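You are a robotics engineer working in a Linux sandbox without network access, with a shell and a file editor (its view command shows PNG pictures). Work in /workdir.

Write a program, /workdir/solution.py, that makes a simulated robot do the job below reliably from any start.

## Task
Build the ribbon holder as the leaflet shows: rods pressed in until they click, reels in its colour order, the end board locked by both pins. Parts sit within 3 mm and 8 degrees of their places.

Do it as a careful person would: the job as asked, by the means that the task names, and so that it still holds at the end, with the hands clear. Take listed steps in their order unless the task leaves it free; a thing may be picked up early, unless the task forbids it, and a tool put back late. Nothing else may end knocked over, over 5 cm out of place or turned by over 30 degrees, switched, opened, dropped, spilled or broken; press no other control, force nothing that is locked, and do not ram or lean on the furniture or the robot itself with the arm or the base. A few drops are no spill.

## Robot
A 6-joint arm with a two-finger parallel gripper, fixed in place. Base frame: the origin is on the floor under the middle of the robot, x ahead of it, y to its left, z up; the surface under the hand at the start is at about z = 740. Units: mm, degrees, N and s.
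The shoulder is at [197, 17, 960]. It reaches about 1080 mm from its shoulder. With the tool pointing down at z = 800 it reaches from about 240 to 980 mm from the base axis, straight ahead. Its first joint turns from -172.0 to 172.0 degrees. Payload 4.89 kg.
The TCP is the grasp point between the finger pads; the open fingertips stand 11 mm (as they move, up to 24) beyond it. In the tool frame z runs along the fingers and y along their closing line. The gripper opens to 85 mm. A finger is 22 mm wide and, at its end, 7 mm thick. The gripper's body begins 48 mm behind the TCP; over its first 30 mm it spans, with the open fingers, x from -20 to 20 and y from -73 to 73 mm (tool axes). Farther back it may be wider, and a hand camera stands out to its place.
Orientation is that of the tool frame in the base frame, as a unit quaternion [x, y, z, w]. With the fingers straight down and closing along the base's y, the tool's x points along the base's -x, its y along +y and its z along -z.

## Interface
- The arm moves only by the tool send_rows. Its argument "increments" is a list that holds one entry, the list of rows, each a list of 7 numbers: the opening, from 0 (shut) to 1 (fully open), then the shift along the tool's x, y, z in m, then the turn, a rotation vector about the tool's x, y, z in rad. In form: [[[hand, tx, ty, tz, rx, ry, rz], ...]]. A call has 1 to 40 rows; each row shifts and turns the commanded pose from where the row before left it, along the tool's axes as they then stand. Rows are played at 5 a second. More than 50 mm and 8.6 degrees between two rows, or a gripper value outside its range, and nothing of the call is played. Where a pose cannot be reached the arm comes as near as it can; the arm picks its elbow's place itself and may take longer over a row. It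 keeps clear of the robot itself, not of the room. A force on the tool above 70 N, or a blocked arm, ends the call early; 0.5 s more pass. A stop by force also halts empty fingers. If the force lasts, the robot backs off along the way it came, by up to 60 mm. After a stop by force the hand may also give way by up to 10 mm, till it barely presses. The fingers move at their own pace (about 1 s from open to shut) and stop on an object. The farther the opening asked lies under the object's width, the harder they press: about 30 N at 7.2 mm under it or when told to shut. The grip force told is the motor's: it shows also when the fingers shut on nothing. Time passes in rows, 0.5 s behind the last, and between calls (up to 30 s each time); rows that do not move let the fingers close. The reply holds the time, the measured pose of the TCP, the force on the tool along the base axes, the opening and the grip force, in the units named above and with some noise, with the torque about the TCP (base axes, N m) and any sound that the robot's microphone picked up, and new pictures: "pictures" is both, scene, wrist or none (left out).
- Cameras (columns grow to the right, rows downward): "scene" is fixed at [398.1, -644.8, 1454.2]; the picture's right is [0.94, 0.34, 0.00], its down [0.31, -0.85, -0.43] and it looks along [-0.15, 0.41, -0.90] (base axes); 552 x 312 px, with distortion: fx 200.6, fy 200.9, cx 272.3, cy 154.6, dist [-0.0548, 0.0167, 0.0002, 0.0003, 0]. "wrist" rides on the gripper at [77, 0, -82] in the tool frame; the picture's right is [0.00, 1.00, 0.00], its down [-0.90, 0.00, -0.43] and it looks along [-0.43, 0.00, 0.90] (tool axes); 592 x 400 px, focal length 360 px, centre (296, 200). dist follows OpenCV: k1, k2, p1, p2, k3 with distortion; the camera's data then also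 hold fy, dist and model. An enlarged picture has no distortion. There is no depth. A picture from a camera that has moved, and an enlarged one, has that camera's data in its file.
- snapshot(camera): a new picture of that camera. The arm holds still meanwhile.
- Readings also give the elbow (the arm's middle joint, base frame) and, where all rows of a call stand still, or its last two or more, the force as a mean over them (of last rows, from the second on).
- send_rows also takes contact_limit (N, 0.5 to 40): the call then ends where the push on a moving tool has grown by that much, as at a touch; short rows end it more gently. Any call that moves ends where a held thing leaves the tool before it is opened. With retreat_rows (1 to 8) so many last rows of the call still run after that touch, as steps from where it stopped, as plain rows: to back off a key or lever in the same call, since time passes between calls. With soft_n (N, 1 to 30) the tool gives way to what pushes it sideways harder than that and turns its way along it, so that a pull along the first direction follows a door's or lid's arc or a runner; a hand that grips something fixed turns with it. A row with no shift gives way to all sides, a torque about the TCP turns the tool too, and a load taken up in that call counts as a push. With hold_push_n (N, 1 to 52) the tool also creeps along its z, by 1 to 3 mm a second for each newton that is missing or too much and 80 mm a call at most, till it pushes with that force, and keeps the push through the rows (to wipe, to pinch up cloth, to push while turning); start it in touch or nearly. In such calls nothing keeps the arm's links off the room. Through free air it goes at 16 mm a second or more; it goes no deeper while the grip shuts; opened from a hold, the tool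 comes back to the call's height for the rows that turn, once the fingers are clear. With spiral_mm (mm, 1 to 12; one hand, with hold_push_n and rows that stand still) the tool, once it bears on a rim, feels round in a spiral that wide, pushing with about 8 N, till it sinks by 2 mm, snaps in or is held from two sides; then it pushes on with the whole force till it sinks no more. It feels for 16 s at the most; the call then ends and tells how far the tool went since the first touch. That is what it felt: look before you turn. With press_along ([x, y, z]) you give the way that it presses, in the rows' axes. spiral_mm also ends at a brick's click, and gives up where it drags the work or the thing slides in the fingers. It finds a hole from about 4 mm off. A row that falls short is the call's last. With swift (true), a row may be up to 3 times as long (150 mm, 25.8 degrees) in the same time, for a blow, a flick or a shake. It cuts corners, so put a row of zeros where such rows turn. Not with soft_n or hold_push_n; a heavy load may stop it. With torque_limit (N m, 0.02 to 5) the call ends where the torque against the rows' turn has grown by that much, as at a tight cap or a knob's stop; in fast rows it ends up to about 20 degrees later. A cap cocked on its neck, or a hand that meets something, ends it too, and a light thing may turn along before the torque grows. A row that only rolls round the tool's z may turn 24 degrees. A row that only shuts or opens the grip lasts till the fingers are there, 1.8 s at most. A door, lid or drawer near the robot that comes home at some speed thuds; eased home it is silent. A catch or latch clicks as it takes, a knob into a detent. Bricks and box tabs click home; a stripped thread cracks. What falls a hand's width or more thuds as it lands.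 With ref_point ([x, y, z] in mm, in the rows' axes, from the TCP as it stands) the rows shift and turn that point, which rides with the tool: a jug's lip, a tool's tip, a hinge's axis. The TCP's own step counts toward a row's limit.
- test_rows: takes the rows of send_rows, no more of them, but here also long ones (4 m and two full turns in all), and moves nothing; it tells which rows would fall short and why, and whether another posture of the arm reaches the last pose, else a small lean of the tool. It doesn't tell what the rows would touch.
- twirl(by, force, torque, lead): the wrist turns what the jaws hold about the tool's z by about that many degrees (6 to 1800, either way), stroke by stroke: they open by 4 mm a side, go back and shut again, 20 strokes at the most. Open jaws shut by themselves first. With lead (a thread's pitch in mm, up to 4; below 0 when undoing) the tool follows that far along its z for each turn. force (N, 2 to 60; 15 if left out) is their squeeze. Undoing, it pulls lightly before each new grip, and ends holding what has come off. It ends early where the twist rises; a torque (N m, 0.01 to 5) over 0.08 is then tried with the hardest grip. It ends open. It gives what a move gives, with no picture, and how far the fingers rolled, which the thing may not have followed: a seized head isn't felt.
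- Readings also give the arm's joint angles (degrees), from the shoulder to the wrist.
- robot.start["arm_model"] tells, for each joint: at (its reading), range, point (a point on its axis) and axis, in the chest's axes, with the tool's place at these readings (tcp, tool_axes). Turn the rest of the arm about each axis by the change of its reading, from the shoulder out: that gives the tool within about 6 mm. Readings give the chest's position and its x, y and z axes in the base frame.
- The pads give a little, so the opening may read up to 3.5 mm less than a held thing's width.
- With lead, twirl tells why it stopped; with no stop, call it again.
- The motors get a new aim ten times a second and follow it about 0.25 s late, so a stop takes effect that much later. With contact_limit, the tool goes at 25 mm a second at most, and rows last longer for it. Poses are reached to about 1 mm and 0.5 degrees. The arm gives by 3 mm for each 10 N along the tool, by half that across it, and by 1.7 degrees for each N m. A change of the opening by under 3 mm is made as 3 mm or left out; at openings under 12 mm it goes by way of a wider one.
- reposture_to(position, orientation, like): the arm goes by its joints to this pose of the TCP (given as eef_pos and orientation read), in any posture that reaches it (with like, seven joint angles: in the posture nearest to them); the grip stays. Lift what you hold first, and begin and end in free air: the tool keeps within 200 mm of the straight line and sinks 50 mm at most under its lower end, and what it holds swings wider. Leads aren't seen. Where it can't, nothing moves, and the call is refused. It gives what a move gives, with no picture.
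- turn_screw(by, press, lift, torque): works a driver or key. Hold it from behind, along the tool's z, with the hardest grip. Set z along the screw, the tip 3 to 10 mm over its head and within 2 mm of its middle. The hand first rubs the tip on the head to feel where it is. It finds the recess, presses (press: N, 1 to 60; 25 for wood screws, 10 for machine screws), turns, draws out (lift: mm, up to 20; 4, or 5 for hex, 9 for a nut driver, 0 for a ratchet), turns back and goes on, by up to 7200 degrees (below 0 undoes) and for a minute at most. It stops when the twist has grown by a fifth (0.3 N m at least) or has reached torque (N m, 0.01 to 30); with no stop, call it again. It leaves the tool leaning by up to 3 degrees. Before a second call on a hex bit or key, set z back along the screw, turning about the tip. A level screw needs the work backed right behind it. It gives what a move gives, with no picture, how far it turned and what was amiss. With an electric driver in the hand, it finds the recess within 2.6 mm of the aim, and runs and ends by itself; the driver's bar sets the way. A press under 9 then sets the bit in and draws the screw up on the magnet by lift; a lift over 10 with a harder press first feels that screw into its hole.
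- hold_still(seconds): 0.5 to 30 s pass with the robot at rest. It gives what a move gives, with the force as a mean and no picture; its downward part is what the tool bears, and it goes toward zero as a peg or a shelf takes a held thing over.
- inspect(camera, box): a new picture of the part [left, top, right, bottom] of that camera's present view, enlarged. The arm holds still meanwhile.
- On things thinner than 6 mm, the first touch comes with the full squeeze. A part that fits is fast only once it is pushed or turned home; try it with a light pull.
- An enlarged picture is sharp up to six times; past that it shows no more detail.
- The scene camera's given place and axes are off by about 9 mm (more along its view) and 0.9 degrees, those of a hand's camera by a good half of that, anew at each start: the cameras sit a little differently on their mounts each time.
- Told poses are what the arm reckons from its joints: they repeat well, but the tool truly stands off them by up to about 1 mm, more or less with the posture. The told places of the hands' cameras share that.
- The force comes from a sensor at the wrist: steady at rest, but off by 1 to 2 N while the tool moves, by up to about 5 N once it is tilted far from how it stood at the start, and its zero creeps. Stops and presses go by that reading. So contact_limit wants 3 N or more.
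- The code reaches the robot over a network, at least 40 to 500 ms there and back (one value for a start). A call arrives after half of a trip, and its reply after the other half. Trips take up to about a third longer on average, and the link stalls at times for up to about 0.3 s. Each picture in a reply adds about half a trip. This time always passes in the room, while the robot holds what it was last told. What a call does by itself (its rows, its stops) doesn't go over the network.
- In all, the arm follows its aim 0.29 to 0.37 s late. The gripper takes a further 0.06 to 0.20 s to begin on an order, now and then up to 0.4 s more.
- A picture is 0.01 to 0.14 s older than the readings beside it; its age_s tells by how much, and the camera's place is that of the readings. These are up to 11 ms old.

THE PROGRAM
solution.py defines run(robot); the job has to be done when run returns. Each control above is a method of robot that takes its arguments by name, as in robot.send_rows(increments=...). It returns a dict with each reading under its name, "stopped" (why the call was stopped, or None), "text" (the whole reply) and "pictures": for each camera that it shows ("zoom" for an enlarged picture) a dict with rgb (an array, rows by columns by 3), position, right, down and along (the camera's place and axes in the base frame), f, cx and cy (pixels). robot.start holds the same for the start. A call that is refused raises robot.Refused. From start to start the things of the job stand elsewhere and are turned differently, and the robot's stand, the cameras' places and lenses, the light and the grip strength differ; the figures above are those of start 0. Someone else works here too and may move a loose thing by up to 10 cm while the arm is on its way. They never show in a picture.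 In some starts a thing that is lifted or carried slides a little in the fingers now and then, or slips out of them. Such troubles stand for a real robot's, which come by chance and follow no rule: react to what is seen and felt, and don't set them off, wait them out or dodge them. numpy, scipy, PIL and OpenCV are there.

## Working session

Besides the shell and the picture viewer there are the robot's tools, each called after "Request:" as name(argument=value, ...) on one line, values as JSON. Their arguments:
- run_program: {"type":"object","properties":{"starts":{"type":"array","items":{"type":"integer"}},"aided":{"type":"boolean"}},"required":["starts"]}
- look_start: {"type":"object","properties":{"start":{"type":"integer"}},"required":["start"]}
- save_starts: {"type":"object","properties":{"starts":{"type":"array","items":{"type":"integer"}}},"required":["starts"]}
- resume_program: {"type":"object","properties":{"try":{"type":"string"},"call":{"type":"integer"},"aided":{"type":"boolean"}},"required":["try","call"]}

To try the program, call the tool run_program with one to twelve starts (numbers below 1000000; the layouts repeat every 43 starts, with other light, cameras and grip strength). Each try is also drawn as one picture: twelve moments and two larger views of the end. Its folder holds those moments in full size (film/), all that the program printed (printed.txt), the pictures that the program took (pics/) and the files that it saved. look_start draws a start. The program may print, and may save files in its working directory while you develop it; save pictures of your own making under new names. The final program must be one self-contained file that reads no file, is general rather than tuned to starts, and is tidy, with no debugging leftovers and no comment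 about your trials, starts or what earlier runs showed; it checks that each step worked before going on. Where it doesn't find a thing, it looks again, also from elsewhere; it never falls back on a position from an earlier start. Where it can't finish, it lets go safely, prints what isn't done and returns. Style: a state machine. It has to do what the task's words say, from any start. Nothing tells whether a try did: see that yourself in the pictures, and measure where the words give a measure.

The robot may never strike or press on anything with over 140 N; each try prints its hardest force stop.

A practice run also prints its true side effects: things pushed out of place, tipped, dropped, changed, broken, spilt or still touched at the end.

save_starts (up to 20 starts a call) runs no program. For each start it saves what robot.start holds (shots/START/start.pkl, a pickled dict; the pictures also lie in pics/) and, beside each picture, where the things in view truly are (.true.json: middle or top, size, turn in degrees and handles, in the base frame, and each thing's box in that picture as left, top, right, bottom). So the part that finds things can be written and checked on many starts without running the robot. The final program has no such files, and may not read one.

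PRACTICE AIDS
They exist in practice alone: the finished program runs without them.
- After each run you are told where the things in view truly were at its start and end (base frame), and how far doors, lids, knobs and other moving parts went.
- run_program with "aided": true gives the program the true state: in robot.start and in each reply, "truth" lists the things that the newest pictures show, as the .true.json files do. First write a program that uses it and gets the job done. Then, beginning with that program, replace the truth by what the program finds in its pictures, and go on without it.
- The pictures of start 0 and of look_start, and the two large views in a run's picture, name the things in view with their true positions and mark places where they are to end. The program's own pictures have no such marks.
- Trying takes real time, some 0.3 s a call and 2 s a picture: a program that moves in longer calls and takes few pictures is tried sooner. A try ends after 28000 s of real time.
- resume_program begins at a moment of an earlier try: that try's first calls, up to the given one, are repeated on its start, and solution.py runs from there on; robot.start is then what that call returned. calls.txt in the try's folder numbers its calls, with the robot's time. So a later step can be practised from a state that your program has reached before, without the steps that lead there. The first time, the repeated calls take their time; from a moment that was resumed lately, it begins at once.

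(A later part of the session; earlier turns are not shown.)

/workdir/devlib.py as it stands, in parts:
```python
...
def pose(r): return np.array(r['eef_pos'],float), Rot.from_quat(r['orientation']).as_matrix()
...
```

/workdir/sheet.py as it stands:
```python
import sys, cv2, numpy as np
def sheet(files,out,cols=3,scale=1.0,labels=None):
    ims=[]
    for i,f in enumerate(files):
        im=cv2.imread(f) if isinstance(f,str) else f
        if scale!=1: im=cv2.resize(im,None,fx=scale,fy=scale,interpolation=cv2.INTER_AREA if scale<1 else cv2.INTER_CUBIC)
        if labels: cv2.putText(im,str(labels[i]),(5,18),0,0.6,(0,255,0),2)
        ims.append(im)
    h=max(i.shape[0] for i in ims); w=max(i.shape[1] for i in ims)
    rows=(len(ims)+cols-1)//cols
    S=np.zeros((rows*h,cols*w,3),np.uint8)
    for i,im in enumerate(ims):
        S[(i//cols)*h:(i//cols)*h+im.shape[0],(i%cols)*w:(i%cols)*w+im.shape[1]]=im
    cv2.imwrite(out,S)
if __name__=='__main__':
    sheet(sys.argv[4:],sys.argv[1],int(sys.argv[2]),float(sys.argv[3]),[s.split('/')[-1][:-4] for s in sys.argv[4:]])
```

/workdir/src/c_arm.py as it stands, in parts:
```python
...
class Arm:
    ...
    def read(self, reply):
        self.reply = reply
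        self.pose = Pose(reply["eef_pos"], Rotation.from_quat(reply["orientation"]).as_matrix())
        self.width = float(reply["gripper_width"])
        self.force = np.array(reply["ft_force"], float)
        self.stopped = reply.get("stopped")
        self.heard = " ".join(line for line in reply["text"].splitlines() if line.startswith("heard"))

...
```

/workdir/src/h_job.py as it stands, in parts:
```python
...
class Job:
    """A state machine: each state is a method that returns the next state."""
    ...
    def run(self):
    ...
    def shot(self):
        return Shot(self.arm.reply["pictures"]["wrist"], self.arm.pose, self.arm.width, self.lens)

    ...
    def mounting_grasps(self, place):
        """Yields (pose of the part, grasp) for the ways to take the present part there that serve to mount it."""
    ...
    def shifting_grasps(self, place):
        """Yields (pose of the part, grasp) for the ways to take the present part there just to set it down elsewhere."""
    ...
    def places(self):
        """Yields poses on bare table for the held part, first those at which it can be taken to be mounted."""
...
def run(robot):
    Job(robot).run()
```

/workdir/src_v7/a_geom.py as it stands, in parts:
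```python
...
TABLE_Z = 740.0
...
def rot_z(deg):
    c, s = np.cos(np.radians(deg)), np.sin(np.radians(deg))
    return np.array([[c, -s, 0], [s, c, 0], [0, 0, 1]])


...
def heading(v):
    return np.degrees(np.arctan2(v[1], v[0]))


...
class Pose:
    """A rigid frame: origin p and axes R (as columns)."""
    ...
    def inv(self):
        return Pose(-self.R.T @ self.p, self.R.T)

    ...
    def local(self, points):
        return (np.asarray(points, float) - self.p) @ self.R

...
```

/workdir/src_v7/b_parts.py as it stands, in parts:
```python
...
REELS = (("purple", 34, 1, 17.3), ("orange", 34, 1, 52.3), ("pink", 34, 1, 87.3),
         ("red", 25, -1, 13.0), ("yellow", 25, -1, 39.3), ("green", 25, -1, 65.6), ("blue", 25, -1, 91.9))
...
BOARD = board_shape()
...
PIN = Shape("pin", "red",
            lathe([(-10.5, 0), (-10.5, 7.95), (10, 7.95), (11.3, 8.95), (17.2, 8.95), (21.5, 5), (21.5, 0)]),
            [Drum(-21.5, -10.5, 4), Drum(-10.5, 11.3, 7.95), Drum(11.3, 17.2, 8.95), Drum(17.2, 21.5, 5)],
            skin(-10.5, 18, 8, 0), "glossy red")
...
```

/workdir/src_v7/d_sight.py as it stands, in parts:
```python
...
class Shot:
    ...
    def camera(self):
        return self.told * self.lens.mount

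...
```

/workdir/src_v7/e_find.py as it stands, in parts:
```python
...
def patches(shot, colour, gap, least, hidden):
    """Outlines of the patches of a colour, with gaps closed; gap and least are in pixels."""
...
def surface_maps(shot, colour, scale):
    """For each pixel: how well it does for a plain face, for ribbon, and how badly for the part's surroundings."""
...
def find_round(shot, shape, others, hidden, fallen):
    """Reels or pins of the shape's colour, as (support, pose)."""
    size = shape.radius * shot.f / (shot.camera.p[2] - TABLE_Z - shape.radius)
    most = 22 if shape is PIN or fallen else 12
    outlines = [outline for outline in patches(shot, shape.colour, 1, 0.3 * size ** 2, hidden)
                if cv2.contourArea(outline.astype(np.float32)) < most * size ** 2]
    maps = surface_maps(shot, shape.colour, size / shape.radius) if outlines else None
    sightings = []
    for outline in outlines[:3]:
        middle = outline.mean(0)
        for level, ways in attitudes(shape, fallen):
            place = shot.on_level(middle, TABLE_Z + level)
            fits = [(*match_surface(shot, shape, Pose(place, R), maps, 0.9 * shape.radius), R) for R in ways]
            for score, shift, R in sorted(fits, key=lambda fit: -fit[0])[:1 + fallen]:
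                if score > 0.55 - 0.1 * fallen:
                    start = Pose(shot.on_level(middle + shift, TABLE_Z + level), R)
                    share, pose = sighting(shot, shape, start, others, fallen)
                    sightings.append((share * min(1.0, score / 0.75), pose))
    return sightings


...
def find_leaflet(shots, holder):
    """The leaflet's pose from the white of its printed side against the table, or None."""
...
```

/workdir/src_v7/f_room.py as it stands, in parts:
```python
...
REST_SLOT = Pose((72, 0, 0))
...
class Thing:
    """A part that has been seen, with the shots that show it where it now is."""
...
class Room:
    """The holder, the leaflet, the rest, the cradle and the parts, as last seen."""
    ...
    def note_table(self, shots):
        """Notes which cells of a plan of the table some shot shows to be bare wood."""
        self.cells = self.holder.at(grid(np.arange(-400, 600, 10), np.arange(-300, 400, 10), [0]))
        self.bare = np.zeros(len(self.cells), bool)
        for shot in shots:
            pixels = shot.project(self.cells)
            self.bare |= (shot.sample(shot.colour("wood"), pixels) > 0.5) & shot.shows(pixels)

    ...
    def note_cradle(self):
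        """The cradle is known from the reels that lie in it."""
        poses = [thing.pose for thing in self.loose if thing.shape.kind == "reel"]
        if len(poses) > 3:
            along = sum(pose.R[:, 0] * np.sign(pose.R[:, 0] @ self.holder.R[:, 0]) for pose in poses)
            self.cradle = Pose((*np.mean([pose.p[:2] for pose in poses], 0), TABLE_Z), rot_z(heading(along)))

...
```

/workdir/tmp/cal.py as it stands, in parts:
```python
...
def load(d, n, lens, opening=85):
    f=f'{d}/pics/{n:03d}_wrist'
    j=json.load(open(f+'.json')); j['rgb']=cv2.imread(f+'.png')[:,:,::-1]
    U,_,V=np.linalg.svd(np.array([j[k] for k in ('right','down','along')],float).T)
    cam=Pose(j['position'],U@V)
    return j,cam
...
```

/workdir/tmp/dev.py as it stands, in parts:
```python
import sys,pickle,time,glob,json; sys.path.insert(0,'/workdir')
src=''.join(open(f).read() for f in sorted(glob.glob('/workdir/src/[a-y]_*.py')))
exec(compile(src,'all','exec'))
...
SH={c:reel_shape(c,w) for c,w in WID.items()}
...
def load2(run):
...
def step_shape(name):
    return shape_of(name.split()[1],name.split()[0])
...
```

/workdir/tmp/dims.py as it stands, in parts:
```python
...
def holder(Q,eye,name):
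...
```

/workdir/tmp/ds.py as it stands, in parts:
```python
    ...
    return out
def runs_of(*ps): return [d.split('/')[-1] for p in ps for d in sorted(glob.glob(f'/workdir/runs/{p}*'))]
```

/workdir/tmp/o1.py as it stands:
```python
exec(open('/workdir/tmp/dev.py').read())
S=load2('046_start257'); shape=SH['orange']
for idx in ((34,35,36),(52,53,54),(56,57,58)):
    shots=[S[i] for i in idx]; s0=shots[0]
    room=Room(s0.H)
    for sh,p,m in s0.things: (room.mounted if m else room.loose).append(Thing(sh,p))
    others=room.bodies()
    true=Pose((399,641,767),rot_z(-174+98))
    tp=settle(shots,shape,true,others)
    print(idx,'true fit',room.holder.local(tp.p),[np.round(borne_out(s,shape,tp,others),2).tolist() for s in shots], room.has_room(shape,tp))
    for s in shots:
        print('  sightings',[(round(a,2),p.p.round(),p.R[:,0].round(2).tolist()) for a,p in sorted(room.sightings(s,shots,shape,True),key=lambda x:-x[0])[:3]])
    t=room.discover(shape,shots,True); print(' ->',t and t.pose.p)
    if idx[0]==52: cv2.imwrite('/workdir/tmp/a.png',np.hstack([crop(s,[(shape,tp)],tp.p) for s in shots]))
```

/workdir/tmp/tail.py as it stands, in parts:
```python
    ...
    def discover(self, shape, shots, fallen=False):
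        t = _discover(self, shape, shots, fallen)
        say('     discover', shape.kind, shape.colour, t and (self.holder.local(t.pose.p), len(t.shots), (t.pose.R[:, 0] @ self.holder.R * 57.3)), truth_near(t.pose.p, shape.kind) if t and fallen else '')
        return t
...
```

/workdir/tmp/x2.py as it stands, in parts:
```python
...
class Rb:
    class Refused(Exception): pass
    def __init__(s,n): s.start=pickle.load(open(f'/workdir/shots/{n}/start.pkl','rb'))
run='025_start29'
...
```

View /workdir/tmp/a.png

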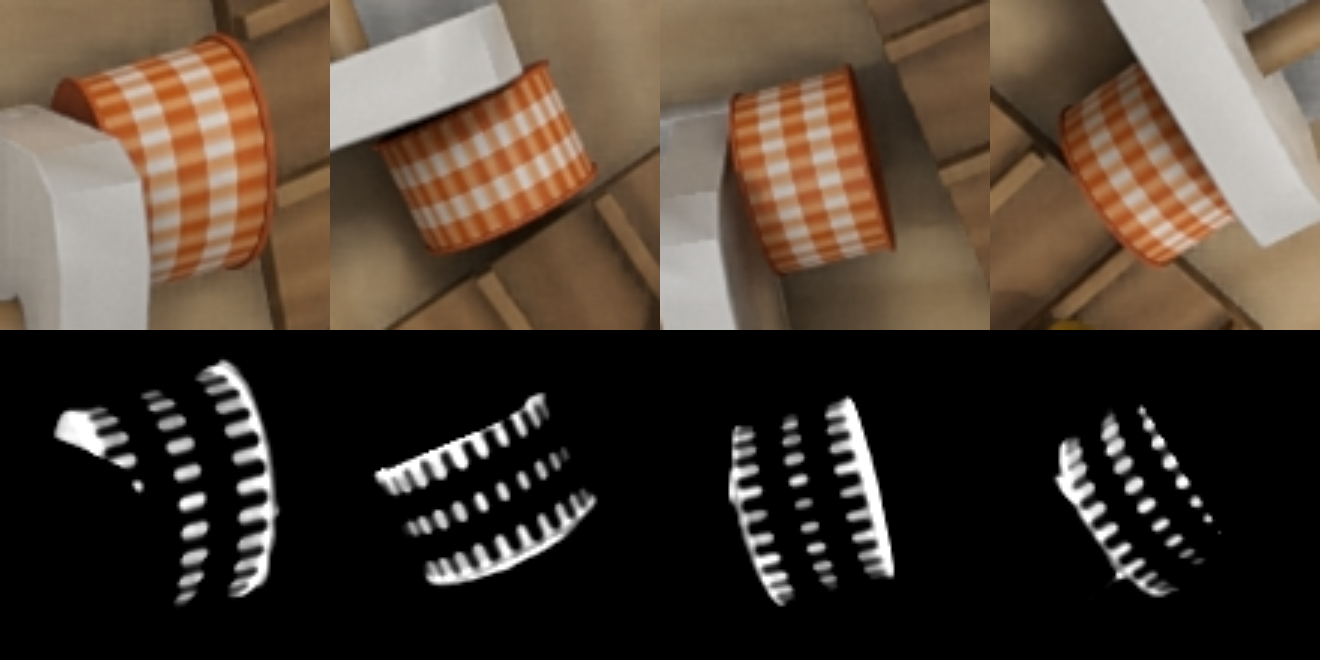

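```bash
cd /workdir && cp -r src src_v8 && python3 - <<'EOF'
def sub(path, old, new):
    s=open(path).read(); assert s.count(old)==1,(path,old,s.count(old)); open(path,'w').write(s.replace(old,new))
sub('src/e_find.py','''    """Reels or pins of the shape's colour, as (support, pose)."""
    size = shape.radius * shot.f / (shot.camera.p[2] - TABLE_Z - shape.radius)
    most = 22 if shape is PIN or fallen else 12
    outlines = [outline for outline in patches(shot, shape.colour, 1, 0.3 * size ** 2, hidden)
                if cv2.contourArea(outline.astype(np.float32)) < most * size ** 2]
    maps = surface_maps(shot, shape.colour, size / shape.radius) if outlines else None
    sightings = []
    for outline in outlines[:3]:
        middle = outline.mean(0)
''','''    """Reels or pins of the shape's colour, as (support, pose). A ribbon's checks make a patch only with their gaps closed."""
    size = shape.radius * shot.f / (shot.camera.p[2] - TABLE_Z - shape.radius)
    most = 22 if shape is PIN or fallen else 12
    middles, sightings = [], []
    for gap in (1,) if shape is PIN else (1, 0.45 * size):
        found = [outline.mean(0) for outline in patches(shot, shape.colour, gap, 0.3 * size ** 2, hidden)
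                 if cv2.contourArea(outline.astype(np.float32)) < most * size ** 2]
        middles += [middle for middle in found[:3] if all(np.linalg.norm(middle - other) > 0.4 * size for other in middles)]
    maps = surface_maps(shot, shape.colour, size / shape.radius) if middles else None
    for middle in middles:
''')
EOF
python3 tmp/o1.py | cut -c1-260
cat > tmp/o3.py <<'EOF'
# old against new detector, on all logged reel searches and surveys
import sys
ver=sys.argv[1]
exec(open('/workdir/tmp/dev.py').read().replace("/workdir/src/","/workdir/%s/"%ver))
from multiprocessing import Pool
def one(run):
    out=[]
    try: S=load2(run)
    except Exception as e: return out
    i=0
    while i<len(S):
        if S[i].tag=='search' and S[i].step.endswith('reel'):
            j=i
            while j<len(S) and j<i+3 and S[j].tag=='search': j+=1
            room=Room(S[i].H)
            for sh,p,m in S[i].things: (room.mounted if m else room.loose).append(Thing(sh,p))
            room.leaflet=find_leaflet(S[:2]+S[7:10],S[i].H)
            t=room.discover(step_shape(S[i].step),S[i:j],True)
            out.append((run,i,S[i].step,t and (t.pose.p,len(t.shots)))); i=j
        else: i+=1
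    sv=[s for s in S if s.tag=='survey']
    if sv:
        room=Room(sv[0].H); room.leaflet=find_leaflet(S[:2]+S[7:10],sv[0].H)
        for c,_,_,_ in REELS:
            t=room.discover(SH[c],S[:1]+sv); out.append((run,-1,c,t and (t.pose.p,len(t.shots))))
    return out
runs=[d.split('/')[-1] for p in sys.argv[2:] for d in sorted(glob.glob(f'/workdir/runs/{p}*'))]
with Pool(int(os.cpu_count())) as P: res=sum(P.map(one,runs,1),[])
pickle.dump(res,open(f'/workdir/tmp/o3_{ver}.pkl','wb'))
EOF
nproc; (export OMP_NUM_THREADS=1 OPENBLAS_NUM_THREADS=1; time python3 tmp/o3.py src_v8 046 045 042 040 039 036 035 034; time python3 tmp/o3.py src 046 045 042 040 039 036 035 034) 2>&1 | grep -v "^$\|user\|sys"
```

```text
(34, 35, 36) true fit [-41.6 -25.6  26.5] [[0.09, 0.0], [0.25, 0.44], [0.31, 0.0]] True
  sightings []
  sightings [(np.float64(0.51), array([362., 640., 767.]), [-0.25, 0.78, 0.57]), (np.float64(0.39), array([367., 653., 750.]), [-0.12, 0.88, 0.46]), (np.float64(0.31), array([363., 657., 752.]), [0.21, 0.89, 0.4])]
  sightings []
 -> [363.1 637.7 767.4]
(52, 53, 54) true fit [-41.1 -28.2  29.6] [[0.22, 1.0], [0.4, 1.0], [0.23, 0.76]] True
  sightings [(np.float64(0.79), array([364., 637., 772.]), [-0.1, 0.99, 0.02]), (np.float64(0.76), array([367., 642., 749.]), [-0.07, 1.0, -0.01]), (np.float64(0.74), array([363., 638., 771.]), [-0.1, 0.99, 0.03])]
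  sightings [(np.float64(0.75), array([364., 637., 766.]), [-0.1, 0.99, -0.02]), (np.float64(0.74), array([364., 637., 766.]), [-0.1, 0.99, -0.02]), (np.float64(0.74), array([364., 637., 767.]), [-0.1, 1.0, -0.02])]
  sightings [(np.float64(0.49), array([366., 644., 773.]), [-0.06, 0.94, 0.34]), (np.float64(0.49), array([356., 654., 747.]), [0.0, 0.94, 0.34]), (np.float64(0.47), array([366., 646., 774.]), [-0.0, 0.97, 0.24])]
 -> [363.7 637.5 767.3]
(56, 57, 58) true fit [-41.2 -27.6  27.5] [[0.25, 1.0], [0.42, 1.0], [0.22, 0.65]] True
  sightings [(np.float64(0.82), array([364., 637., 772.]), [-0.1, 1.0, 0.02]), (np.float64(0.82), array([364., 637., 771.]), [-0.1, 1.0, 0.01]), (np.float64(0.81), array([364., 637., 771.]), [-0.1, 1.0, 0.01])]
  sightings [(np.float64(0.73), array([363., 637., 768.]), [-0.1, 1.0, -0.02]), (np.float64(0.72), array([364., 637., 767.]), [-0.1, 0.99, -0.02]), (np.float64(0.7), array([364., 637., 767.]), [-0.1, 0.99, -0.02])]
  sightings [(np.float64(0.55), array([358., 649., 748.]), [-0.09, 0.97, 0.24]), (np.float64(0.49), array([363., 644., 765.]), [-0.09, 0.95, 0.29]), (np.float64(0.46), array([366., 646., 772.]), [-0.01, 0.97, 0.22])]
 -> [364.  637.4 766.4]
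2
real	2m24.693s
real	2m42.187s
```

```bash
cd /workdir && python3 - <<'EOF'
import pickle,numpy as np
np.set_printoptions(suppress=True,precision=1)
A=pickle.load(open('tmp/o3_src_v8.pkl','rb')); B=pickle.load(open('tmp/o3_src.pkl','rb'))
print(len(A),len(B), 'searches',sum(a[1]>=0 for a in A))
for a,b in zip(A,B):
    if (a[3] is None)!=(b[3] is None) or (a[3] and np.linalg.norm(a[3][0]-b[3][0])>2): print(a[:3],a[3],b[3])
print('none old/new',sum(a[3] is None for a in A),sum(a[3] is None for a in B))
print([b[:3] for b in B if b[3] is None])
EOF
```

```text
593 593 searches 82
('046_start235', -1, 'green') (array([384.6, 863.9, 771. ]), 2) (array([384.8, 862.3, 772.9]), 1)
('046_start257', 34, 'orange reel') None (array([363.1, 637.7, 767.4]), 3)
('046_start257', 52, 'orange reel') None (array([363.7, 637.5, 767.3]), 3)
('046_start257', 56, 'orange reel') None (array([364. , 637.4, 766.4]), 3)
none old/new 25 22
[('046_start245', 70, 'green reel'), ('046_start245', 90, 'green reel'), ('046_start247', 54, 'red reel'), ('046_start250', 24, 'purple reel'), ('046_start250', 49, 'orange reel'), ('046_start312', 122, 'yellow reel'), ('046_start312', 127, 'yellow reel'), ('045_start186', -1, 'pink'), ('040_start770173', -1, 'pink'), ('039_start152', -1, 'purple'), ('039_start152', -1, 'pink'), ('039_start170', -1, 'purple'), ('039_start173', -1, 'pink'), ('039_start770173', -1, 'pink'), ('036_start173', -1, 'pink'), ('036_start175', -1, 'pink'), ('035_start159', -1, 'pink'), ('035_start163', -1, 'yellow'), ('034_start156', -1, 'pink'), ('034_start169', -1, 'pink'), ('034_start170', -1, 'purple'), ('034_start172', -1, 'pink')]
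```

```bash
cd /workdir && grep -l "NOTE DROP" runs/*/trace.txt | cut -d/ -f2 | cut -d_ -f1 | uniq -c | tr '\n' ' '; cat > tmp/o4.py <<'EOF'
import sys
ver=sys.argv[1]
exec(open('/workdir/tmp/dev.py').read().replace("/workdir/src/","/workdir/%s/"%ver))
from multiprocessing import Pool
class Rb:
    class Refused(Exception): pass
    def __init__(s,n): s.start=pickle.load(open(f'/workdir/shots/{n}/start.pkl','rb'))
def one(run):
    out=[]
    S=load2(run); n=int(run.split('start')[1])%43
    if not os.path.exists(f'/workdir/shots/{n}/start.pkl') or len(S)<13: return out
    leaflet=find_leaflet(S[:2]+S[7:10],S[11].H)
    r2=Room(S[11].H); r2.loose=[Thing(sh,p) for sh,p,m in S[11].things]; r2.note_cradle(); r2.note_table(S[:10])
    b=[p for sh,p,m in S[12].things if sh is BOARD]
    rest=None
    if b: rest=Pose((*b[0].p[:2],TABLE_Z),rot_z(heading(b[0].R[:,0])+(0 if b[0].R[:,0]@S[11].H.R[:,0]>0 else 180)))*REST_SLOT.inv()
    for i in range(1,len(S)):
        if S[i].tag=='locate' and S[i-1].tag=='search' and S[i].step==S[i-1].step:
            job=Job(Rb(n)); job.step=[s for s in job.steps if s.name==S[i].step][0]
            room=job.room=Room(S[i].H); room.leaflet,room.cradle,room.rest,room.cells,room.bare=leaflet,r2.cradle,rest,r2.cells,r2.bare
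            for sh,p,m in S[i].things: (room.mounted if m else room.loose).append(Thing(job.step.shape if (sh.kind,sh.colour)==(job.step.shape.kind,job.step.shape.colour) else sh,p))
            th=job.thing=next((t for t in room.loose if t.shape is job.step.shape),None)
            if th is None: continue
            t0=time.process_time(); where=f"{room.holder.local(th.pose.p)} up {th.pose.R[2].round(1)}"; res=[]
            for _ in range(4):
                r=next(chain(job.mounting_grasps(th.pose),job.shifting_grasps(th.pose)),None)
                if r is None: res.append('NOGRASP'); break
                pose,g=r
                if g.mounts: res.append('mount'); break
                room.loose.remove(th); job.grasp=g; job.held=g.tool.inv(); job.arm.pose=pose*g.tool
                pl=next(job.places(),None); job.held=None
                if pl is None: res.append('NOPLACE'); break
                th.pose=pl; room.loose.append(th); res.append('shift')
            out.append((run,i,S[i].step,where,' '.join(res),round(time.process_time()-t0,1)))
    return out
runs=[d.split('/')[-1] for p in sys.argv[2:] for d in sorted(glob.glob(f'/workdir/runs/{p}*'))]
with Pool(2) as P: res=sum(P.map(one,runs,1),[])
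pickle.dump(res,open(f'/workdir/tmp/o4_{ver}.pkl','wb'))
EOF
ls shots | wc -l
```

```text
     12 024       6 025      10 046 43
```

```bash
cd /workdir && (export OMP_NUM_THREADS=1 OPENBLAS_NUM_THREADS=1; time timeout 280 python3 tmp/o4.py src_v7 024 025 046; time timeout 280 python3 tmp/o4.py src 024 025 046) 2>&1 | grep -v "^$\|user\|sys" | tail -20; python3 - <<'EOF'
import pickle,collections
A=pickle.load(open('/workdir/tmp/o4_src_v7.pkl','rb')); B=pickle.load(open('/workdir/tmp/o4_src.pkl','rb'))
print(collections.Counter(a[4] for a in A)); print(collections.Counter(a[4] for a in B))
for a,b in zip(A,B):
    if a[4]!=b[4] or not b[4].endswith('mount'): print(a[:4],'|',a[4],'|',b[4],b[5])
EOF
```

```text
real	1m11.766s
real	1m14.591s
Counter({'mount': 78, 'shift mount': 27, 'NOGRASP': 3})
Counter({'mount': 78, 'shift mount': 27, 'NOGRASP': 3})
('046_start250', 80, 'pink reel', '[40.5 -0.2 40.7] up [-0.  0.  1.]') | NOGRASP | NOGRASP 11.1
('046_start257', 25, 'purple reel', '[46.8 -1.6 30.3] up [ 1. -0.  0.]') | NOGRASP | NOGRASP 26.2
('046_start312', 28, 'purple reel', '[20.6 -4.7 41.1] up [0. 0. 1.]') | NOGRASP | NOGRASP 12.0
```

```bash
cd /workdir && sed -n "/NOTE DROP pink/,/put_down/p" runs/046_start250/trace.txt | grep -v "next_step\|refused" | cut -c1-170 | tail -12;  sed -n "/NOTE DROP purple/,/put_down/p" runs/046_start257/trace.txt | grep -v "next_step\|refused" | cut -c1-170 | tail -12; sed -n "/NOTE DROP green/,/gave up/p" runs/046_start312/trace.txt | grep -v "next_step\|refused" | cut -c1-170 | tail -18; python3 - <<'EOF'
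import pickle
B=pickle.load(open('/workdir/tmp/o4_src.pkl','rb'))
for b in B:
    if 'reel' in b[2]:
        p=[float(x) for x in b[3].split(']')[0].strip('[').split()]
        if -20<p[0]<160 and abs(p[1])<110: print(b)
print(sum('reel' in b[2] for b in B))
EOF
```

```text
     discover reel pink (array([40.2, -0.5, 40.6]), 3, array([-57.3,  -1. ,  -0.1])) 
[305s c214] search pink reel
     discover reel pink (array([40.5, -0.2, 40.7]), 3, array([-57.3,  -0.1,  -0.1])) 
[320s c220] locate pink reel
     confirm True reel [40.5 -0.7 41.6] moved [0.9 0.5] axis [-57.3  -0.6   0. ] 
[326s c222] approach pink reel
     confirm True reel [40.9 -0.6 41.3] moved [0.5 0.2] axis [57.3  0.7  0. ] 
     grasp NOTE pinch 34.0 42.0 tcp [40.9 -0.5 75.6] z [  0.  -0. -10.] y [10.   0.1  0. ]
[340s c224] take pink reel
     rows 10 lim 5 tcp [40.8 -0.1 75.6] off None F [-0.6 -0.6 -0.1] w 42.0  []
     rows 6 lim 20 tcp [40.8 -0.4 97.4] off [-46.4 -39.1  11.1] F [-0.4 -0.2 -0.3] w 33.5  []
[347s c228] put_down pink reel
     rows 10 lim 15 tcp [160.6  39.3 185.6] off None F [-1.6 -1.6 -1.1] w 0.0  []
[136s c74] search purple reel
     discover reel purple (array([46.8, -1.6, 30.3]), 3, array([-0. ,  0. , 57.3])) 
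[149s c80] locate purple reel
     confirm True reel [48.3 -2.  31.7] moved [2.  0.3] axis [ 0.3 -0.1 57.3] 
[155s c82] approach purple reel
     confirm True reel [48.   0.  31.5] moved [2.  0.6] axis [-0.2 -0.4 57.3] 
     grasp NOTE pinch 54 62 tcp [51.7  6.4 59.6] z [-1.8 -3.2 -9.3] y [ 8.7 -5.  -0. ]
[186s c84] take purple reel
     rows 10 lim 5 tcp [51.7  6.2 61.2] off None F [-1.8 -1.2 -0.6] w 61.9 stopped in row 10: the force on the tool changed by as much as was ask []
     rows 6 lim 20 tcp [52.1  6.3 83.9] off [ 31.3 -37.9   1. ] F [-2.1  0.1 -1.4] w 54.1  []
[194s c88] put_down purple reel
[2131s c669] after_slip green reel
     rows 10 lim 15 tcp [154.  -39.3 185.9] off None F [ 1.4  0.5 -0.4] w 0.0  []
[2136s c671] search green reel
     discover reel green (array([14.6, 88.1, 39.2]), 3, array([-54.3, -16.9,   7.1])) 
[2148s c677] search green reel
     discover reel green (array([15.1, 88.3, 39.3]), 3, array([-54.4, -16.7,   7.1])) 
[2162s c683] locate green reel
     confirm True reel [15.1 88.5 39.2] moved [0.2 0.1] axis [-54.3 -16.7   7.2] 
[2168s c685] approach green reel
     confirm True reel [15.1 88.5 39.3] moved [0.1 0.1] axis [54.3 16.6 -7.3] 
     grasp NOTE pinch 25.0 33.0 tcp [17.3 94.2 68.3] z [-1.2 -0.4 -9.9] y [-9.5 -2.9  1.3]
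[2182s c687] take green reel
     rows 10 lim 5 tcp [17.9 95.7 74.3] off None F [-0.1  1.8 -0.3] w 33.3 stopped in row 10: the force on the tool changed by as much as was ask []
[2187s c690] locate green reel
     confirm True reel [15.1 88.6 39.4] moved [0.1 0. ] axis [54.3 16.7 -7.4] 
[2190s c692] approach green reel
[2190s c692] finish green reel
   NOTE gave up green reel
('024_start29', 42, 'red reel', '[ 12.8 -32.4  39.8] up [-0.  0.  1.]', 'mount', 1.1)
('024_start30', 46, 'red reel', '[138.3 -39.6  36. ] up [-0.  0.  1.]', 'mount', 0.0)
('024_start31', 53, 'yellow reel', '[ 78.1 -34.3  25.5] up [1. 0. 0.]', 'mount', 0.5)
('024_start41', 43, 'red reel', '[97.2 -1.7 25.3] up [ 1. -0. -0.]', 'shift mount', 2.8)
('046_start235', 25, 'purple reel', '[121.9   1.1  30.1] up [ 1.  0. -0.]', 'mount', 0.5)
('046_start235', 47, 'red reel', '[148.  -18.1  40. ] up [ 0. -0.  1.]', 'mount', 0.0)
('046_start245', 60, 'red reel', '[43.7 -9.  37.1] up [-0. -0.  1.]', 'shift mount', 7.1)
('046_start247', 25, 'purple reel', '[77.3  1.3 40.4] up [ 0. -0.  1.]', 'shift mount', 2.2)
('046_start250', 80, 'pink reel', '[40.5 -0.2 40.7] up [-0.  0.  1.]', 'NOGRASP', 11.1)
('046_start257', 25, 'purple reel', '[46.8 -1.6 30.3] up [ 1. -0.  0.]', 'NOGRASP', 26.2)
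('046_start269', 33, 'pink reel', '[ 77.6 -10.8  69.9] up [ 0.2 -0.1  1. ]', 'shift mount', 2.0)
('046_start312', 28, 'purple reel', '[20.6 -4.7 41.1] up [0. 0. 1.]', 'NOGRASP', 12.0)
('046_start312', 156, 'green reel', '[15.1 88.3 39.3] up [0.1 0.  1. ]', 'shift mount', 10.8)
70
```

```bash
cd /workdir && ls && wc -l src/*.py && cat build.sh && grep -n "def approach" -A70 src/*.py | head -150
```

```text
__pycache__
build.sh
devlib.py
mkdrop.sh
odd.py
pics
runs
sheet.py
shots
solution.py
solution_037_clean.py
src
src_v1
src_v2
src_v3
src_v4
src_v5
src_v6
src_v7
src_v8
start0
tmp
   182 src/a_geom.py
   194 src/b_parts.py
   176 src/c_arm.py
   265 src/d_sight.py
   349 src/e_find.py
   186 src/f_room.py
   164 src/g_holds.py
   562 src/h_job.py
  2078 total
#!/bin/bash
# usage: build.sh [extra files]  -> solution.py
cd /workdir; cat src/[a-y]_*.py "$@" > solution.py; python3 -m py_compile solution.py
src/h_job.py:290:    def approach(self):
src/h_job.py-291-        """Goes to just above the part and looks again, till the hand stands right."""
src/h_job.py-292-        arm, thing = self.arm, self.thing
src/h_job.py-293-        refused = []
src/h_job.py-294-        for pose, grasp in chain(self.mounting_grasps(thing.pose), self.shifting_grasps(thing.pose)):
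src/h_job.py-295-            tool, arm.opening = pose * grasp.tool, grasp.wide
src/h_job.py-296-            if len(refused) < 90 and not any(tool.near(other, 25, 6) for other in refused):
src/h_job.py-297-                leeway = [rise(tool, height).shifted(6 * np.r_[way, 0]) for height in (0, 30, 60) for way in COMPASS[::6]]
src/h_job.py-298-                poses = self.route(rise(tool, 48), leeway)
src/h_job.py-299-                if poses is not None:
src/h_job.py-300-                    break
src/h_job.py-301-                refused.append(tool)
src/h_job.py-302-        else:
src/h_job.py-303-            return self.finish
src/h_job.py-304-        thing.pose, self.grasp = pose, grasp
src/h_job.py-305-        for _ in range(3):
src/h_job.py-306-            arm.glide(poses, 1, "wrist")
src/h_job.py-307-            if not self.still_there(self.shot()):
src/h_job.py-308-                break
src/h_job.py-309-            above = rise(thing.pose * grasp.tool, 48)
src/h_job.py-310-            if above.near(arm.pose, 5, 20):
src/h_job.py-311-                return self.take
src/h_job.py-312-            if not above.near(arm.pose, 25, 20):
src/h_job.py-313-                return self.next_step
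src/h_job.py-314-            poses = arm.steps(arm.aim, above, 10)
src/h_job.py-315-        self.step.failed.append(tool)
src/h_job.py-316-        return self.next_step
src/h_job.py-317-
src/h_job.py-318-    def take(self):
src/h_job.py-319-        arm, step, thing, grasp = self.arm, self.step, self.thing, self.grasp
src/h_job.py-320-        tool = thing.pose * grasp.tool
src/h_job.py-321-        arm.move(rise(tool, 42))
src/h_job.py-322-        if arm.feel(tool, 5) or arm.pose.gap(tool)[0] < 2.5:
src/h_job.py-323-            arm.grip(0)
src/h_job.py-324-            if abs(arm.width - grasp.on) < 3.5:
src/h_job.py-325-                self.room.loose.remove(thing)
src/h_job.py-326-                self.held, arm.held_width = grasp.tool.inv().shifted(arm.pose.local(tool.p) * (1, 0, 1)), arm.width
src/h_job.py-327-                self.jams, self.left_at, step.presses, step.searched, step.views = 0, None, 0, [], None
src/h_job.py-328-                free = arm.aim.shifted(self.room.way_out(thing))
src/h_job.py-329-                if (free.near(arm.aim, 1, 1) or arm.feel(free, 20)) and arm.feel(rise(free, 22), 20):
src/h_job.py-330-                    return self.carry if grasp.mounts else self.put_down
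src/h_job.py-331-                arm.move(tool)
src/h_job.py-332-                self.held = None
src/h_job.py-333-                self.room.loose.insert(0, thing)
src/h_job.py-334-            arm.grip(grasp.wide)
src/h_job.py-335-        step.failed.append(tool)
src/h_job.py-336-        arm.move(rise(arm.pose, 42))
src/h_job.py-337-        return self.next_step
src/h_job.py-338-
src/h_job.py-339-    def put_down(self):
src/h_job.py-340-        """Sets the held part down on bare table, to take it anew."""
src/h_job.py-341-        arm, thing = self.arm, self.thing
src/h_job.py-342-        print(f"Setting the {self.step.name} down, to take it anew.")
src/h_job.py-343-        for place in self.places():
src/h_job.py-344-            poses = self.route((place * self.held.inv()).shifted(50 * UP))
src/h_job.py-345-            if poses is not None:
src/h_job.py-346-                arm.glide(poses, 1, "wrist")
src/h_job.py-347-                self.measure(self.shot())
src/h_job.py-348-                tool = place * self.held.inv()
src/h_job.py-349-                arm.trim(tool.shifted(20 * UP))
src/h_job.py-350-                arm.feel(tool.shifted(-8 * UP), 4, 1.5)
src/h_job.py-351-                self.release(0.5)
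src/h_job.py-352-                thing.pose, thing.trust, self.step.failed = place, 2.0, []
src/h_job.py-353-                self.room.loose.insert(0, thing)
src/h_job.py-354-                return self.next_step
src/h_job.py-355-        return self.finish
src/h_job.py-356-
src/h_job.py-357-    def release(self, lift=0.0):
src/h_job.py-358-        """Takes the load off the held part, opens the fingers a little and draws them away."""
src/h_job.py-359-        arm = self.arm
src/h_job.py-360-        arm.move(arm.pose.shifted(lift * UP))
```

```bash
cd /workdir && sed -n 1,290p src/h_job.py
```

```text
# ---------------------------------------------------------------- the job

MOST_TRIES, MOST_BUMPS = 24, 8
# kind: how far a part may be seen to stand out of its place, and how often it is pressed if it stands out farther
SEATING = {"rod": (2.0, 1), "reel": (2.0, 4), "board": (1.5, 4), "pin": (2.0, 3)}
# what a fit raises where a picture shows too little of a shape
UNUSABLE_FIT = (ValueError, IndexError, cv2.error)


class NoWay(Exception):
    """The arm has no clear way to a pose."""


class Job:
    """A state machine: each state is a method that returns the next state."""

    def __init__(self, robot):
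        self.arm, self.lens = Arm(robot), Lens()
        self.steps, self.room = leaflet_steps(), None
        self.overview = []
        self.step = self.thing = self.grasp = self.held = self.mounting = self.site = self.left_at = None
        self.proud, self.jams, self.bumps = 0.0, 0, 0

    def run(self):
        state = self.seek_holder
        while state is not None:
            try:
                state = state()
            except Slipped:
                state = self.after_slip
            except (Bumped, NoWay, self.arm.robot.Refused, *UNUSABLE_FIT):
                state = self.after_bump

    # ------------------------------------------------------------ moving and looking

    def shot(self):
        return Shot(self.arm.reply["pictures"]["wrist"], self.arm.pose, self.arm.width, self.lens)

    def hand(self):
        """Points over the hand and what it holds, in the tool frame."""
        points = hand_points(max(self.arm.width, self.arm.opening))
        return points if self.held is None else np.r_[points, self.held.at(self.thing.shape.extremes)]

    def arm_fits(self, pose, bodies):
        """Whether the arm reaches the pose with its forearm and wrist well clear of the table and the bodies."""
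        angles = self.arm.kinematics.solve(pose)
        if angles is None:
            return False
        links = self.arm.kinematics.links(angles)
        return links[:, 2].min() > TABLE_Z + 95 and distance_to(bodies, links, 70.0).min() > 65

    def paths(self, goal, detour):
        """Yields clear ways up, across and down to the goal, the lowest first. A detour turns the hand over the holder."""
        arm, start, bodies, points = self.arm, self.arm.aim, self.room.bodies(), self.hand()
        over_holder = [Pose(self.room.holder.at((100, -60, 260)), pose.R) for pose in (start, goal)]
        for height in np.arange(min(start.p[2], goal.p[2]), max(start.p[2], goal.p[2], 1080) + 20, 20):
            first, last = (Pose((*pose.p[:2], max(pose.p[2], height)), pose.R) for pose in (start, goal))
            stops = [first] + over_holder * detour + [last]
            across = [pose for a, b in zip(stops, stops[1:]) for pose in arm.swing(a, b, 40)]
            swept = (pose.at(points) for pose in [first] + across)
            if all(clearance(bodies, hand) > 14 and hand[:, 2].min() > TABLE_Z + 55 for hand in swept):
                up = arm.steps(start, first, 25) + [first] if first.p[2] > start.p[2] + 0.5 else []
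                down = [last, last] + arm.steps(last, goal, 25) if last.p[2] > goal.p[2] + 0.5 else []
                if all(clearance(bodies, pose.at(points)) > 1 for pose in down):
                    if all(self.arm_fits(pose, bodies) for pose in across[::2] + down[2::2]):
                        yield up + across + down

    def route(self, goal, then=()):
        """Poses that lead to the goal and that the robot can follow, with those that come then; or None."""
        if not self.arm_fits(goal, self.room.bodies()):
            return None
        paths = chain(islice(self.paths(goal, False), 2), islice(self.paths(goal, True), 1))
        return next((poses for poses in paths if self.arm.allows(poses + list(then))), None)

    def go(self, goal, pictures="none"):
        poses = self.route(goal)
        if poses is None:
            raise NoWay()
        self.arm.glide(poses, 1, pictures)

    def look_at(self, target, distance, yaws, pitches=(5, 20, -12, 35)):
        """A shot of the target from the first of these directions that is open and that the arm can take, or None."""
        facing, bodies = heading(-self.room.holder.R[:, 0]), self.room.bodies()

        def blocked(goal):
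            sight = np.outer(np.arange(38, 160, 4), unit(goal.at(CAMERA.p) - target))
            return distance_to(bodies, target + sight).min() < 0

        goals = [viewpoint(target, distance, facing + yaw, pitch) for yaw, pitch in grid(yaws, pitches)]
        for goal in sorted(goals, key=blocked):
            poses = self.route(goal) if clearance(bodies, goal.at(self.hand())) > 25 else None
            if poses is not None:
                self.arm.glide(poses, 1, "wrist")
                return self.shot()
        return None

    # ------------------------------------------------------------ planning

    def mounting_for(self, held, margin):
        """How the present part, so held, goes into its place with the hand clear of all else; or None."""
        bodies, holder = self.room.bodies(self.thing), self.room.holder
        on, _, off = OPENINGS[self.step.shape.kind]
        for mounting in mountings(self.step, partway=margin < 1):
            outside, entry = way_in(self.step.shape, mounting)
            tools = [holder * mounting.shifted(shift) * held.inv() for shift in (0, entry / 4, entry / 2, entry, outside)]
            checks = [(tools[0], off)] + [(tool, on) for tool in tools]
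            if all(clearance(bodies, tool.at(hand_points(opening))) > margin for tool, opening in checks):
                if all(self.arm_fits(tool, bodies) for tool in tools):
                    return mounting
        return None

    def has_access(self, pose, grasp, bodies, margin):
        """Whether the hand can come down to the present part and shut on it, in a way that has not failed before."""
        tool = pose * grasp.tool
        if tool.R[2, 2] > -0.66 or abs(tool.R[2, 1]) > 0.45:
            return False
        if any(tool.near(other, 8, 9) for other in self.step.failed):
            return False
        spread = np.concatenate([rise(tool, height).at(hand_points(grasp.wide)) for height in (0, 12, 28, 48)])
        swept = np.r_[tool.at(hand_points(grasp.on)), spread]
        return (swept[:, 2].min() > TABLE_Z + 0.8 and distance_to(bodies, swept).min() > margin
                and self.step.shape.at(pose).distance(spread).min() > 0)

    def mounting_grasps(self, place):
        """Yields (pose of the part, grasp) for the ways to take the present part there that serve to mount it."""
        kind, bodies = self.step.shape.kind, self.room.bodies(self.thing)
        on, wide, off = OPENINGS[kind]
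        ways = product(likenesses(kind, place, self.room.holder), holds(kind))
        options = sorted(((a + b, pose, tool) for (a, pose), (b, tool) in ways), key=lambda option: option[0])
        for opening, margin, tight in ((wide, 4.0, 1.2), (on + 9, 1.0, 0.3)):
            mountable = {}
            for _, pose, tool in options:
                grasp = Grasp(tool, on, opening, off, True)
                if mountable.get(tool, True) and self.has_access(pose, grasp, bodies, margin):
                    mountable[tool] = mountable.get(tool) or self.mounting_for(tool.inv(), tight) is not None
                    if mountable[tool] and self.arm_fits(pose * tool, bodies):
                        yield pose, grasp

    def shifting_grasps(self, place):
        """Yields (pose of the part, grasp) for the ways to take the present part there just to set it down elsewhere."""
        shape, bodies = self.step.shape, self.room.bodies(self.thing)
        options = sorted(((a / 3 + b, pose, tool, width) for a, pose in likenesses(shape.kind, place, self.room.holder)
                          for b, tool, width in pinches(shape, pose)), key=lambda option: option[0])
        for spare, margin in ((13, 2.0), (8, 0.5), (8, -2.5)):
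            for _, pose, tool, width in options:
                grasp = Grasp(tool, width, width + spare, width + 10, False)
                if self.has_access(pose, grasp, bodies, margin) and self.arm_fits(pose * tool, bodies):
                    yield pose, grasp

    def places(self):
        """Yields poses on bare table for the held part, first those at which it can be taken to be mounted."""
        shape, bodies, points = self.step.shape, self.room.bodies(), hand_points(self.grasp.off)
        spots, others = self.room.free_spots(self.thing.pose.p)[:5], []
        for rank, resting in restings(shape, self.held, self.grasp.on):
            turned = [Pose(R=rot_z(yaw)) * resting for yaw in range(0, 360, 45)]
            turned.sort(key=lambda pose: pose.gap(self.arm.pose * self.held)[1])
            for place in (pose.shifted(spot) for spot in spots for pose in turned):
                tool = place * self.held.inv()
                taken_up = np.r_[tool.at(points), place.at(shape.extremes)]
                if distance_to(bodies, taken_up).min() > 12 and self.arm_fits(tool, bodies):
                    if rank < 2 and any(self.mounting_grasps(place)):
                        yield place
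                    else:
                        others.append(place)
        yield from others

    # ------------------------------------------------------------ states: getting to know the room

    def seek_holder(self):
        arm, centre = self.arm, self.arm.kinematics.centre
        bearing = reel_bearing(arm.robot.start["pictures"]["scene"], centre)
        bearing = heading(arm.pose.p - centre) if bearing is None else bearing
        for reach, aside in grid((500, 620), (0, -35, 35, -70, 70)):
            goal = Pose(centre + rot_z(bearing + aside) @ (reach, 0, 1050), hand_down(bearing + aside))
            poses = arm.swing(arm.aim, goal, 40)
            if arm.allows(poses):
                arm.glide(poses, 1, "wrist")
                shot = self.shot()
                holder = find_holder(shot)
                if holder is not None:
                    self.room, self.overview = Room(Pose((*holder.p[:2], TABLE_Z), holder.R)), [shot]
                    return self.calibrate
        return self.finish

    def calibrate(self):
        """Looks at the holder from several sides, to learn its pose and how the camera sits."""
        room, shots = self.room, self.overview
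        shots += [self.look_at(room.holder.at((65, 90, 0)), 460, (-80, -50, 0))]
        room.leaflet = find_leaflet([shot for shot in shots if shot], room.holder)
        middle = room.holder.at((65, 0, 30))
        for yaw, pitches in ((-55, (5, 15)), (0, (-15, -5)), (55, (5, -5)), (0, (25, 15))):
            shots.append(self.look_at(middle, 290, (yaw, 0.6 * yaw), pitches))
        shots.append(self.look_at(middle, 230, (0,), (0, 10)))
        shots[:] = [shot for shot in shots if shot]
        guess = Guess(room.holder, (15, 15, 1), (0.1, 0.1, 3))
        room.holder = fit_edges(shots, HOLDER, guess, (16, 12, 9, 6, 4, 3, 2, 2), lens=self.lens)
        self.lens.balance = white_balance(shots, room.holder)
        for shot in shots:
            shot.colours.clear()
        return self.survey

    def survey(self):
        room = self.room
        views = (((-200, -30), 370, (0, -30, 30)), ((230, 60), 380, (0, -40, -80)), ((390, 0), 380, (-85, -120, -50, 180)))
        shots = [self.look_at(room.holder.at((*spot, 30)), distance, yaws, (-5, 10, 25)) for spot, distance, yaws in views]
        shots = [shot for shot in shots if shot]
        room.leaflet = find_leaflet(self.overview + shots, room.holder) or room.leaflet
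        for step in sorted(self.steps, key=lambda step: step.shape.kind != "reel"):
            if step.shape is not ROD:
                room.discover(step.shape, self.overview[:1] + shots)
        room.note_cradle()
        room.note_table(self.overview + shots)
        return self.study_rest

    def study_rest(self):
        """Takes two close looks at the board and the rest in which it stands."""
        room, shots = self.room, []
        board = next((thing for thing in room.loose if thing.shape is BOARD), None)
        for yaws, back in (((-40, 0, 40), 40), ((-95, -125, 75, -65), 70)):
            if board is not None:
                shot = self.look_at(board.pose.p - back * room.holder.R[:, 0], 260, yaws)
                shots += [shot] * (shot is not None)
                if shot is not None and not room.confirm(board, shot):
                    room.loose.remove(board)
                    board = room.discover(BOARD, shots)
        if board is not None and shots:
            room.note_rest(board.pose, shots)
        return self.next_step

    # ------------------------------------------------------------ states: taking a part

    def next_step(self):
        self.step = next((step for step in self.steps if not step.done), None)
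        if self.step is None:
            return self.finish
        self.step.tries += 1
        if self.step.tries > MOST_TRIES:
            return self.finish
        return self.locate if self.step.lead is None else self.search

    def locate(self):
        """Takes a close look, from the side, at where the part was last seen."""
        room, shape = self.room, self.step.shape
        self.thing = next((thing for thing in room.loose if thing.shape is shape), None)
        if self.thing is None:
            return self.sweep
        yaws = {"board": (-50, -130, 50, 0), "reel": (-35, 35, 0, -70)}.get(shape.kind, (-75, 75, -110, -40, 0, 180))
        shot = self.look_at(self.thing.pose.p, 215, yaws)
        return self.approach if shot is None or self.still_there(shot) else self.next_step

    def still_there(self, shot):
        """Whether the shot shows the present part where it was. If not, that is where a search will begin."""
        if self.room.confirm(self.thing, shot):
            return True
        self.room.loose.remove(self.thing)
        self.step.follow(self.thing.pose.p)
        return False

    def search(self):
        """Looks from three sides at where the part may lie, and once more if the views only half show it."""
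        room, step = self.room, self.step
        spot, step.lead = np.array([*step.lead[:2], TABLE_Z + 20]), None
        step.searched.append(spot)
        shots = [self.look_at(spot, 320, yaws) for yaws in ((-20, 0, -45), (-100, -75, -130, -160), (60, 30, 90, 130, 175))]
        thing = room.discover(step.shape, [shot for shot in shots if shot], fallen=True)
        if thing is not None and (len(thing.shots) < 2 or np.linalg.norm((thing.pose.p - spot)[:2]) > 120):
            if step.follow(thing.pose.p):
                room.loose.remove(thing)
        return self.next_step

    def sweep(self):
        """Looks over the whole table, from two sides, for a sign of the part."""
        room, step = self.room, self.step
        if step.views is None:
            first = (step.searched or [room.holder.at((-200 if step.shape.kind == "reel" else 330, -20, 20))])[0]
            spots = room.holder.at(grid((-330, -140, 50, 250, 450), (-130, 130), [20]))
            spots = spots[np.argsort(np.linalg.norm(spots - first, axis=1))]
            step.views = [(spot, yaw) for yaw in (-20, -110) for spot in spots]
        while step.views:
            spot, yaw = step.views.pop(0)
            shot = self.look_at(spot, 360, yaw + np.array([0, -40, 40, -90, 90, 180]))
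            sightings = room.sightings(shot, [shot], step.shape, True) if shot else []
            for share, pose in sorted(sightings, key=lambda found: -found[0]):
                if share > 0.4 and room.has_room(step.shape, pose) and step.follow(pose.p):
                    return self.next_step
        return self.finish

    def approach(self):
```

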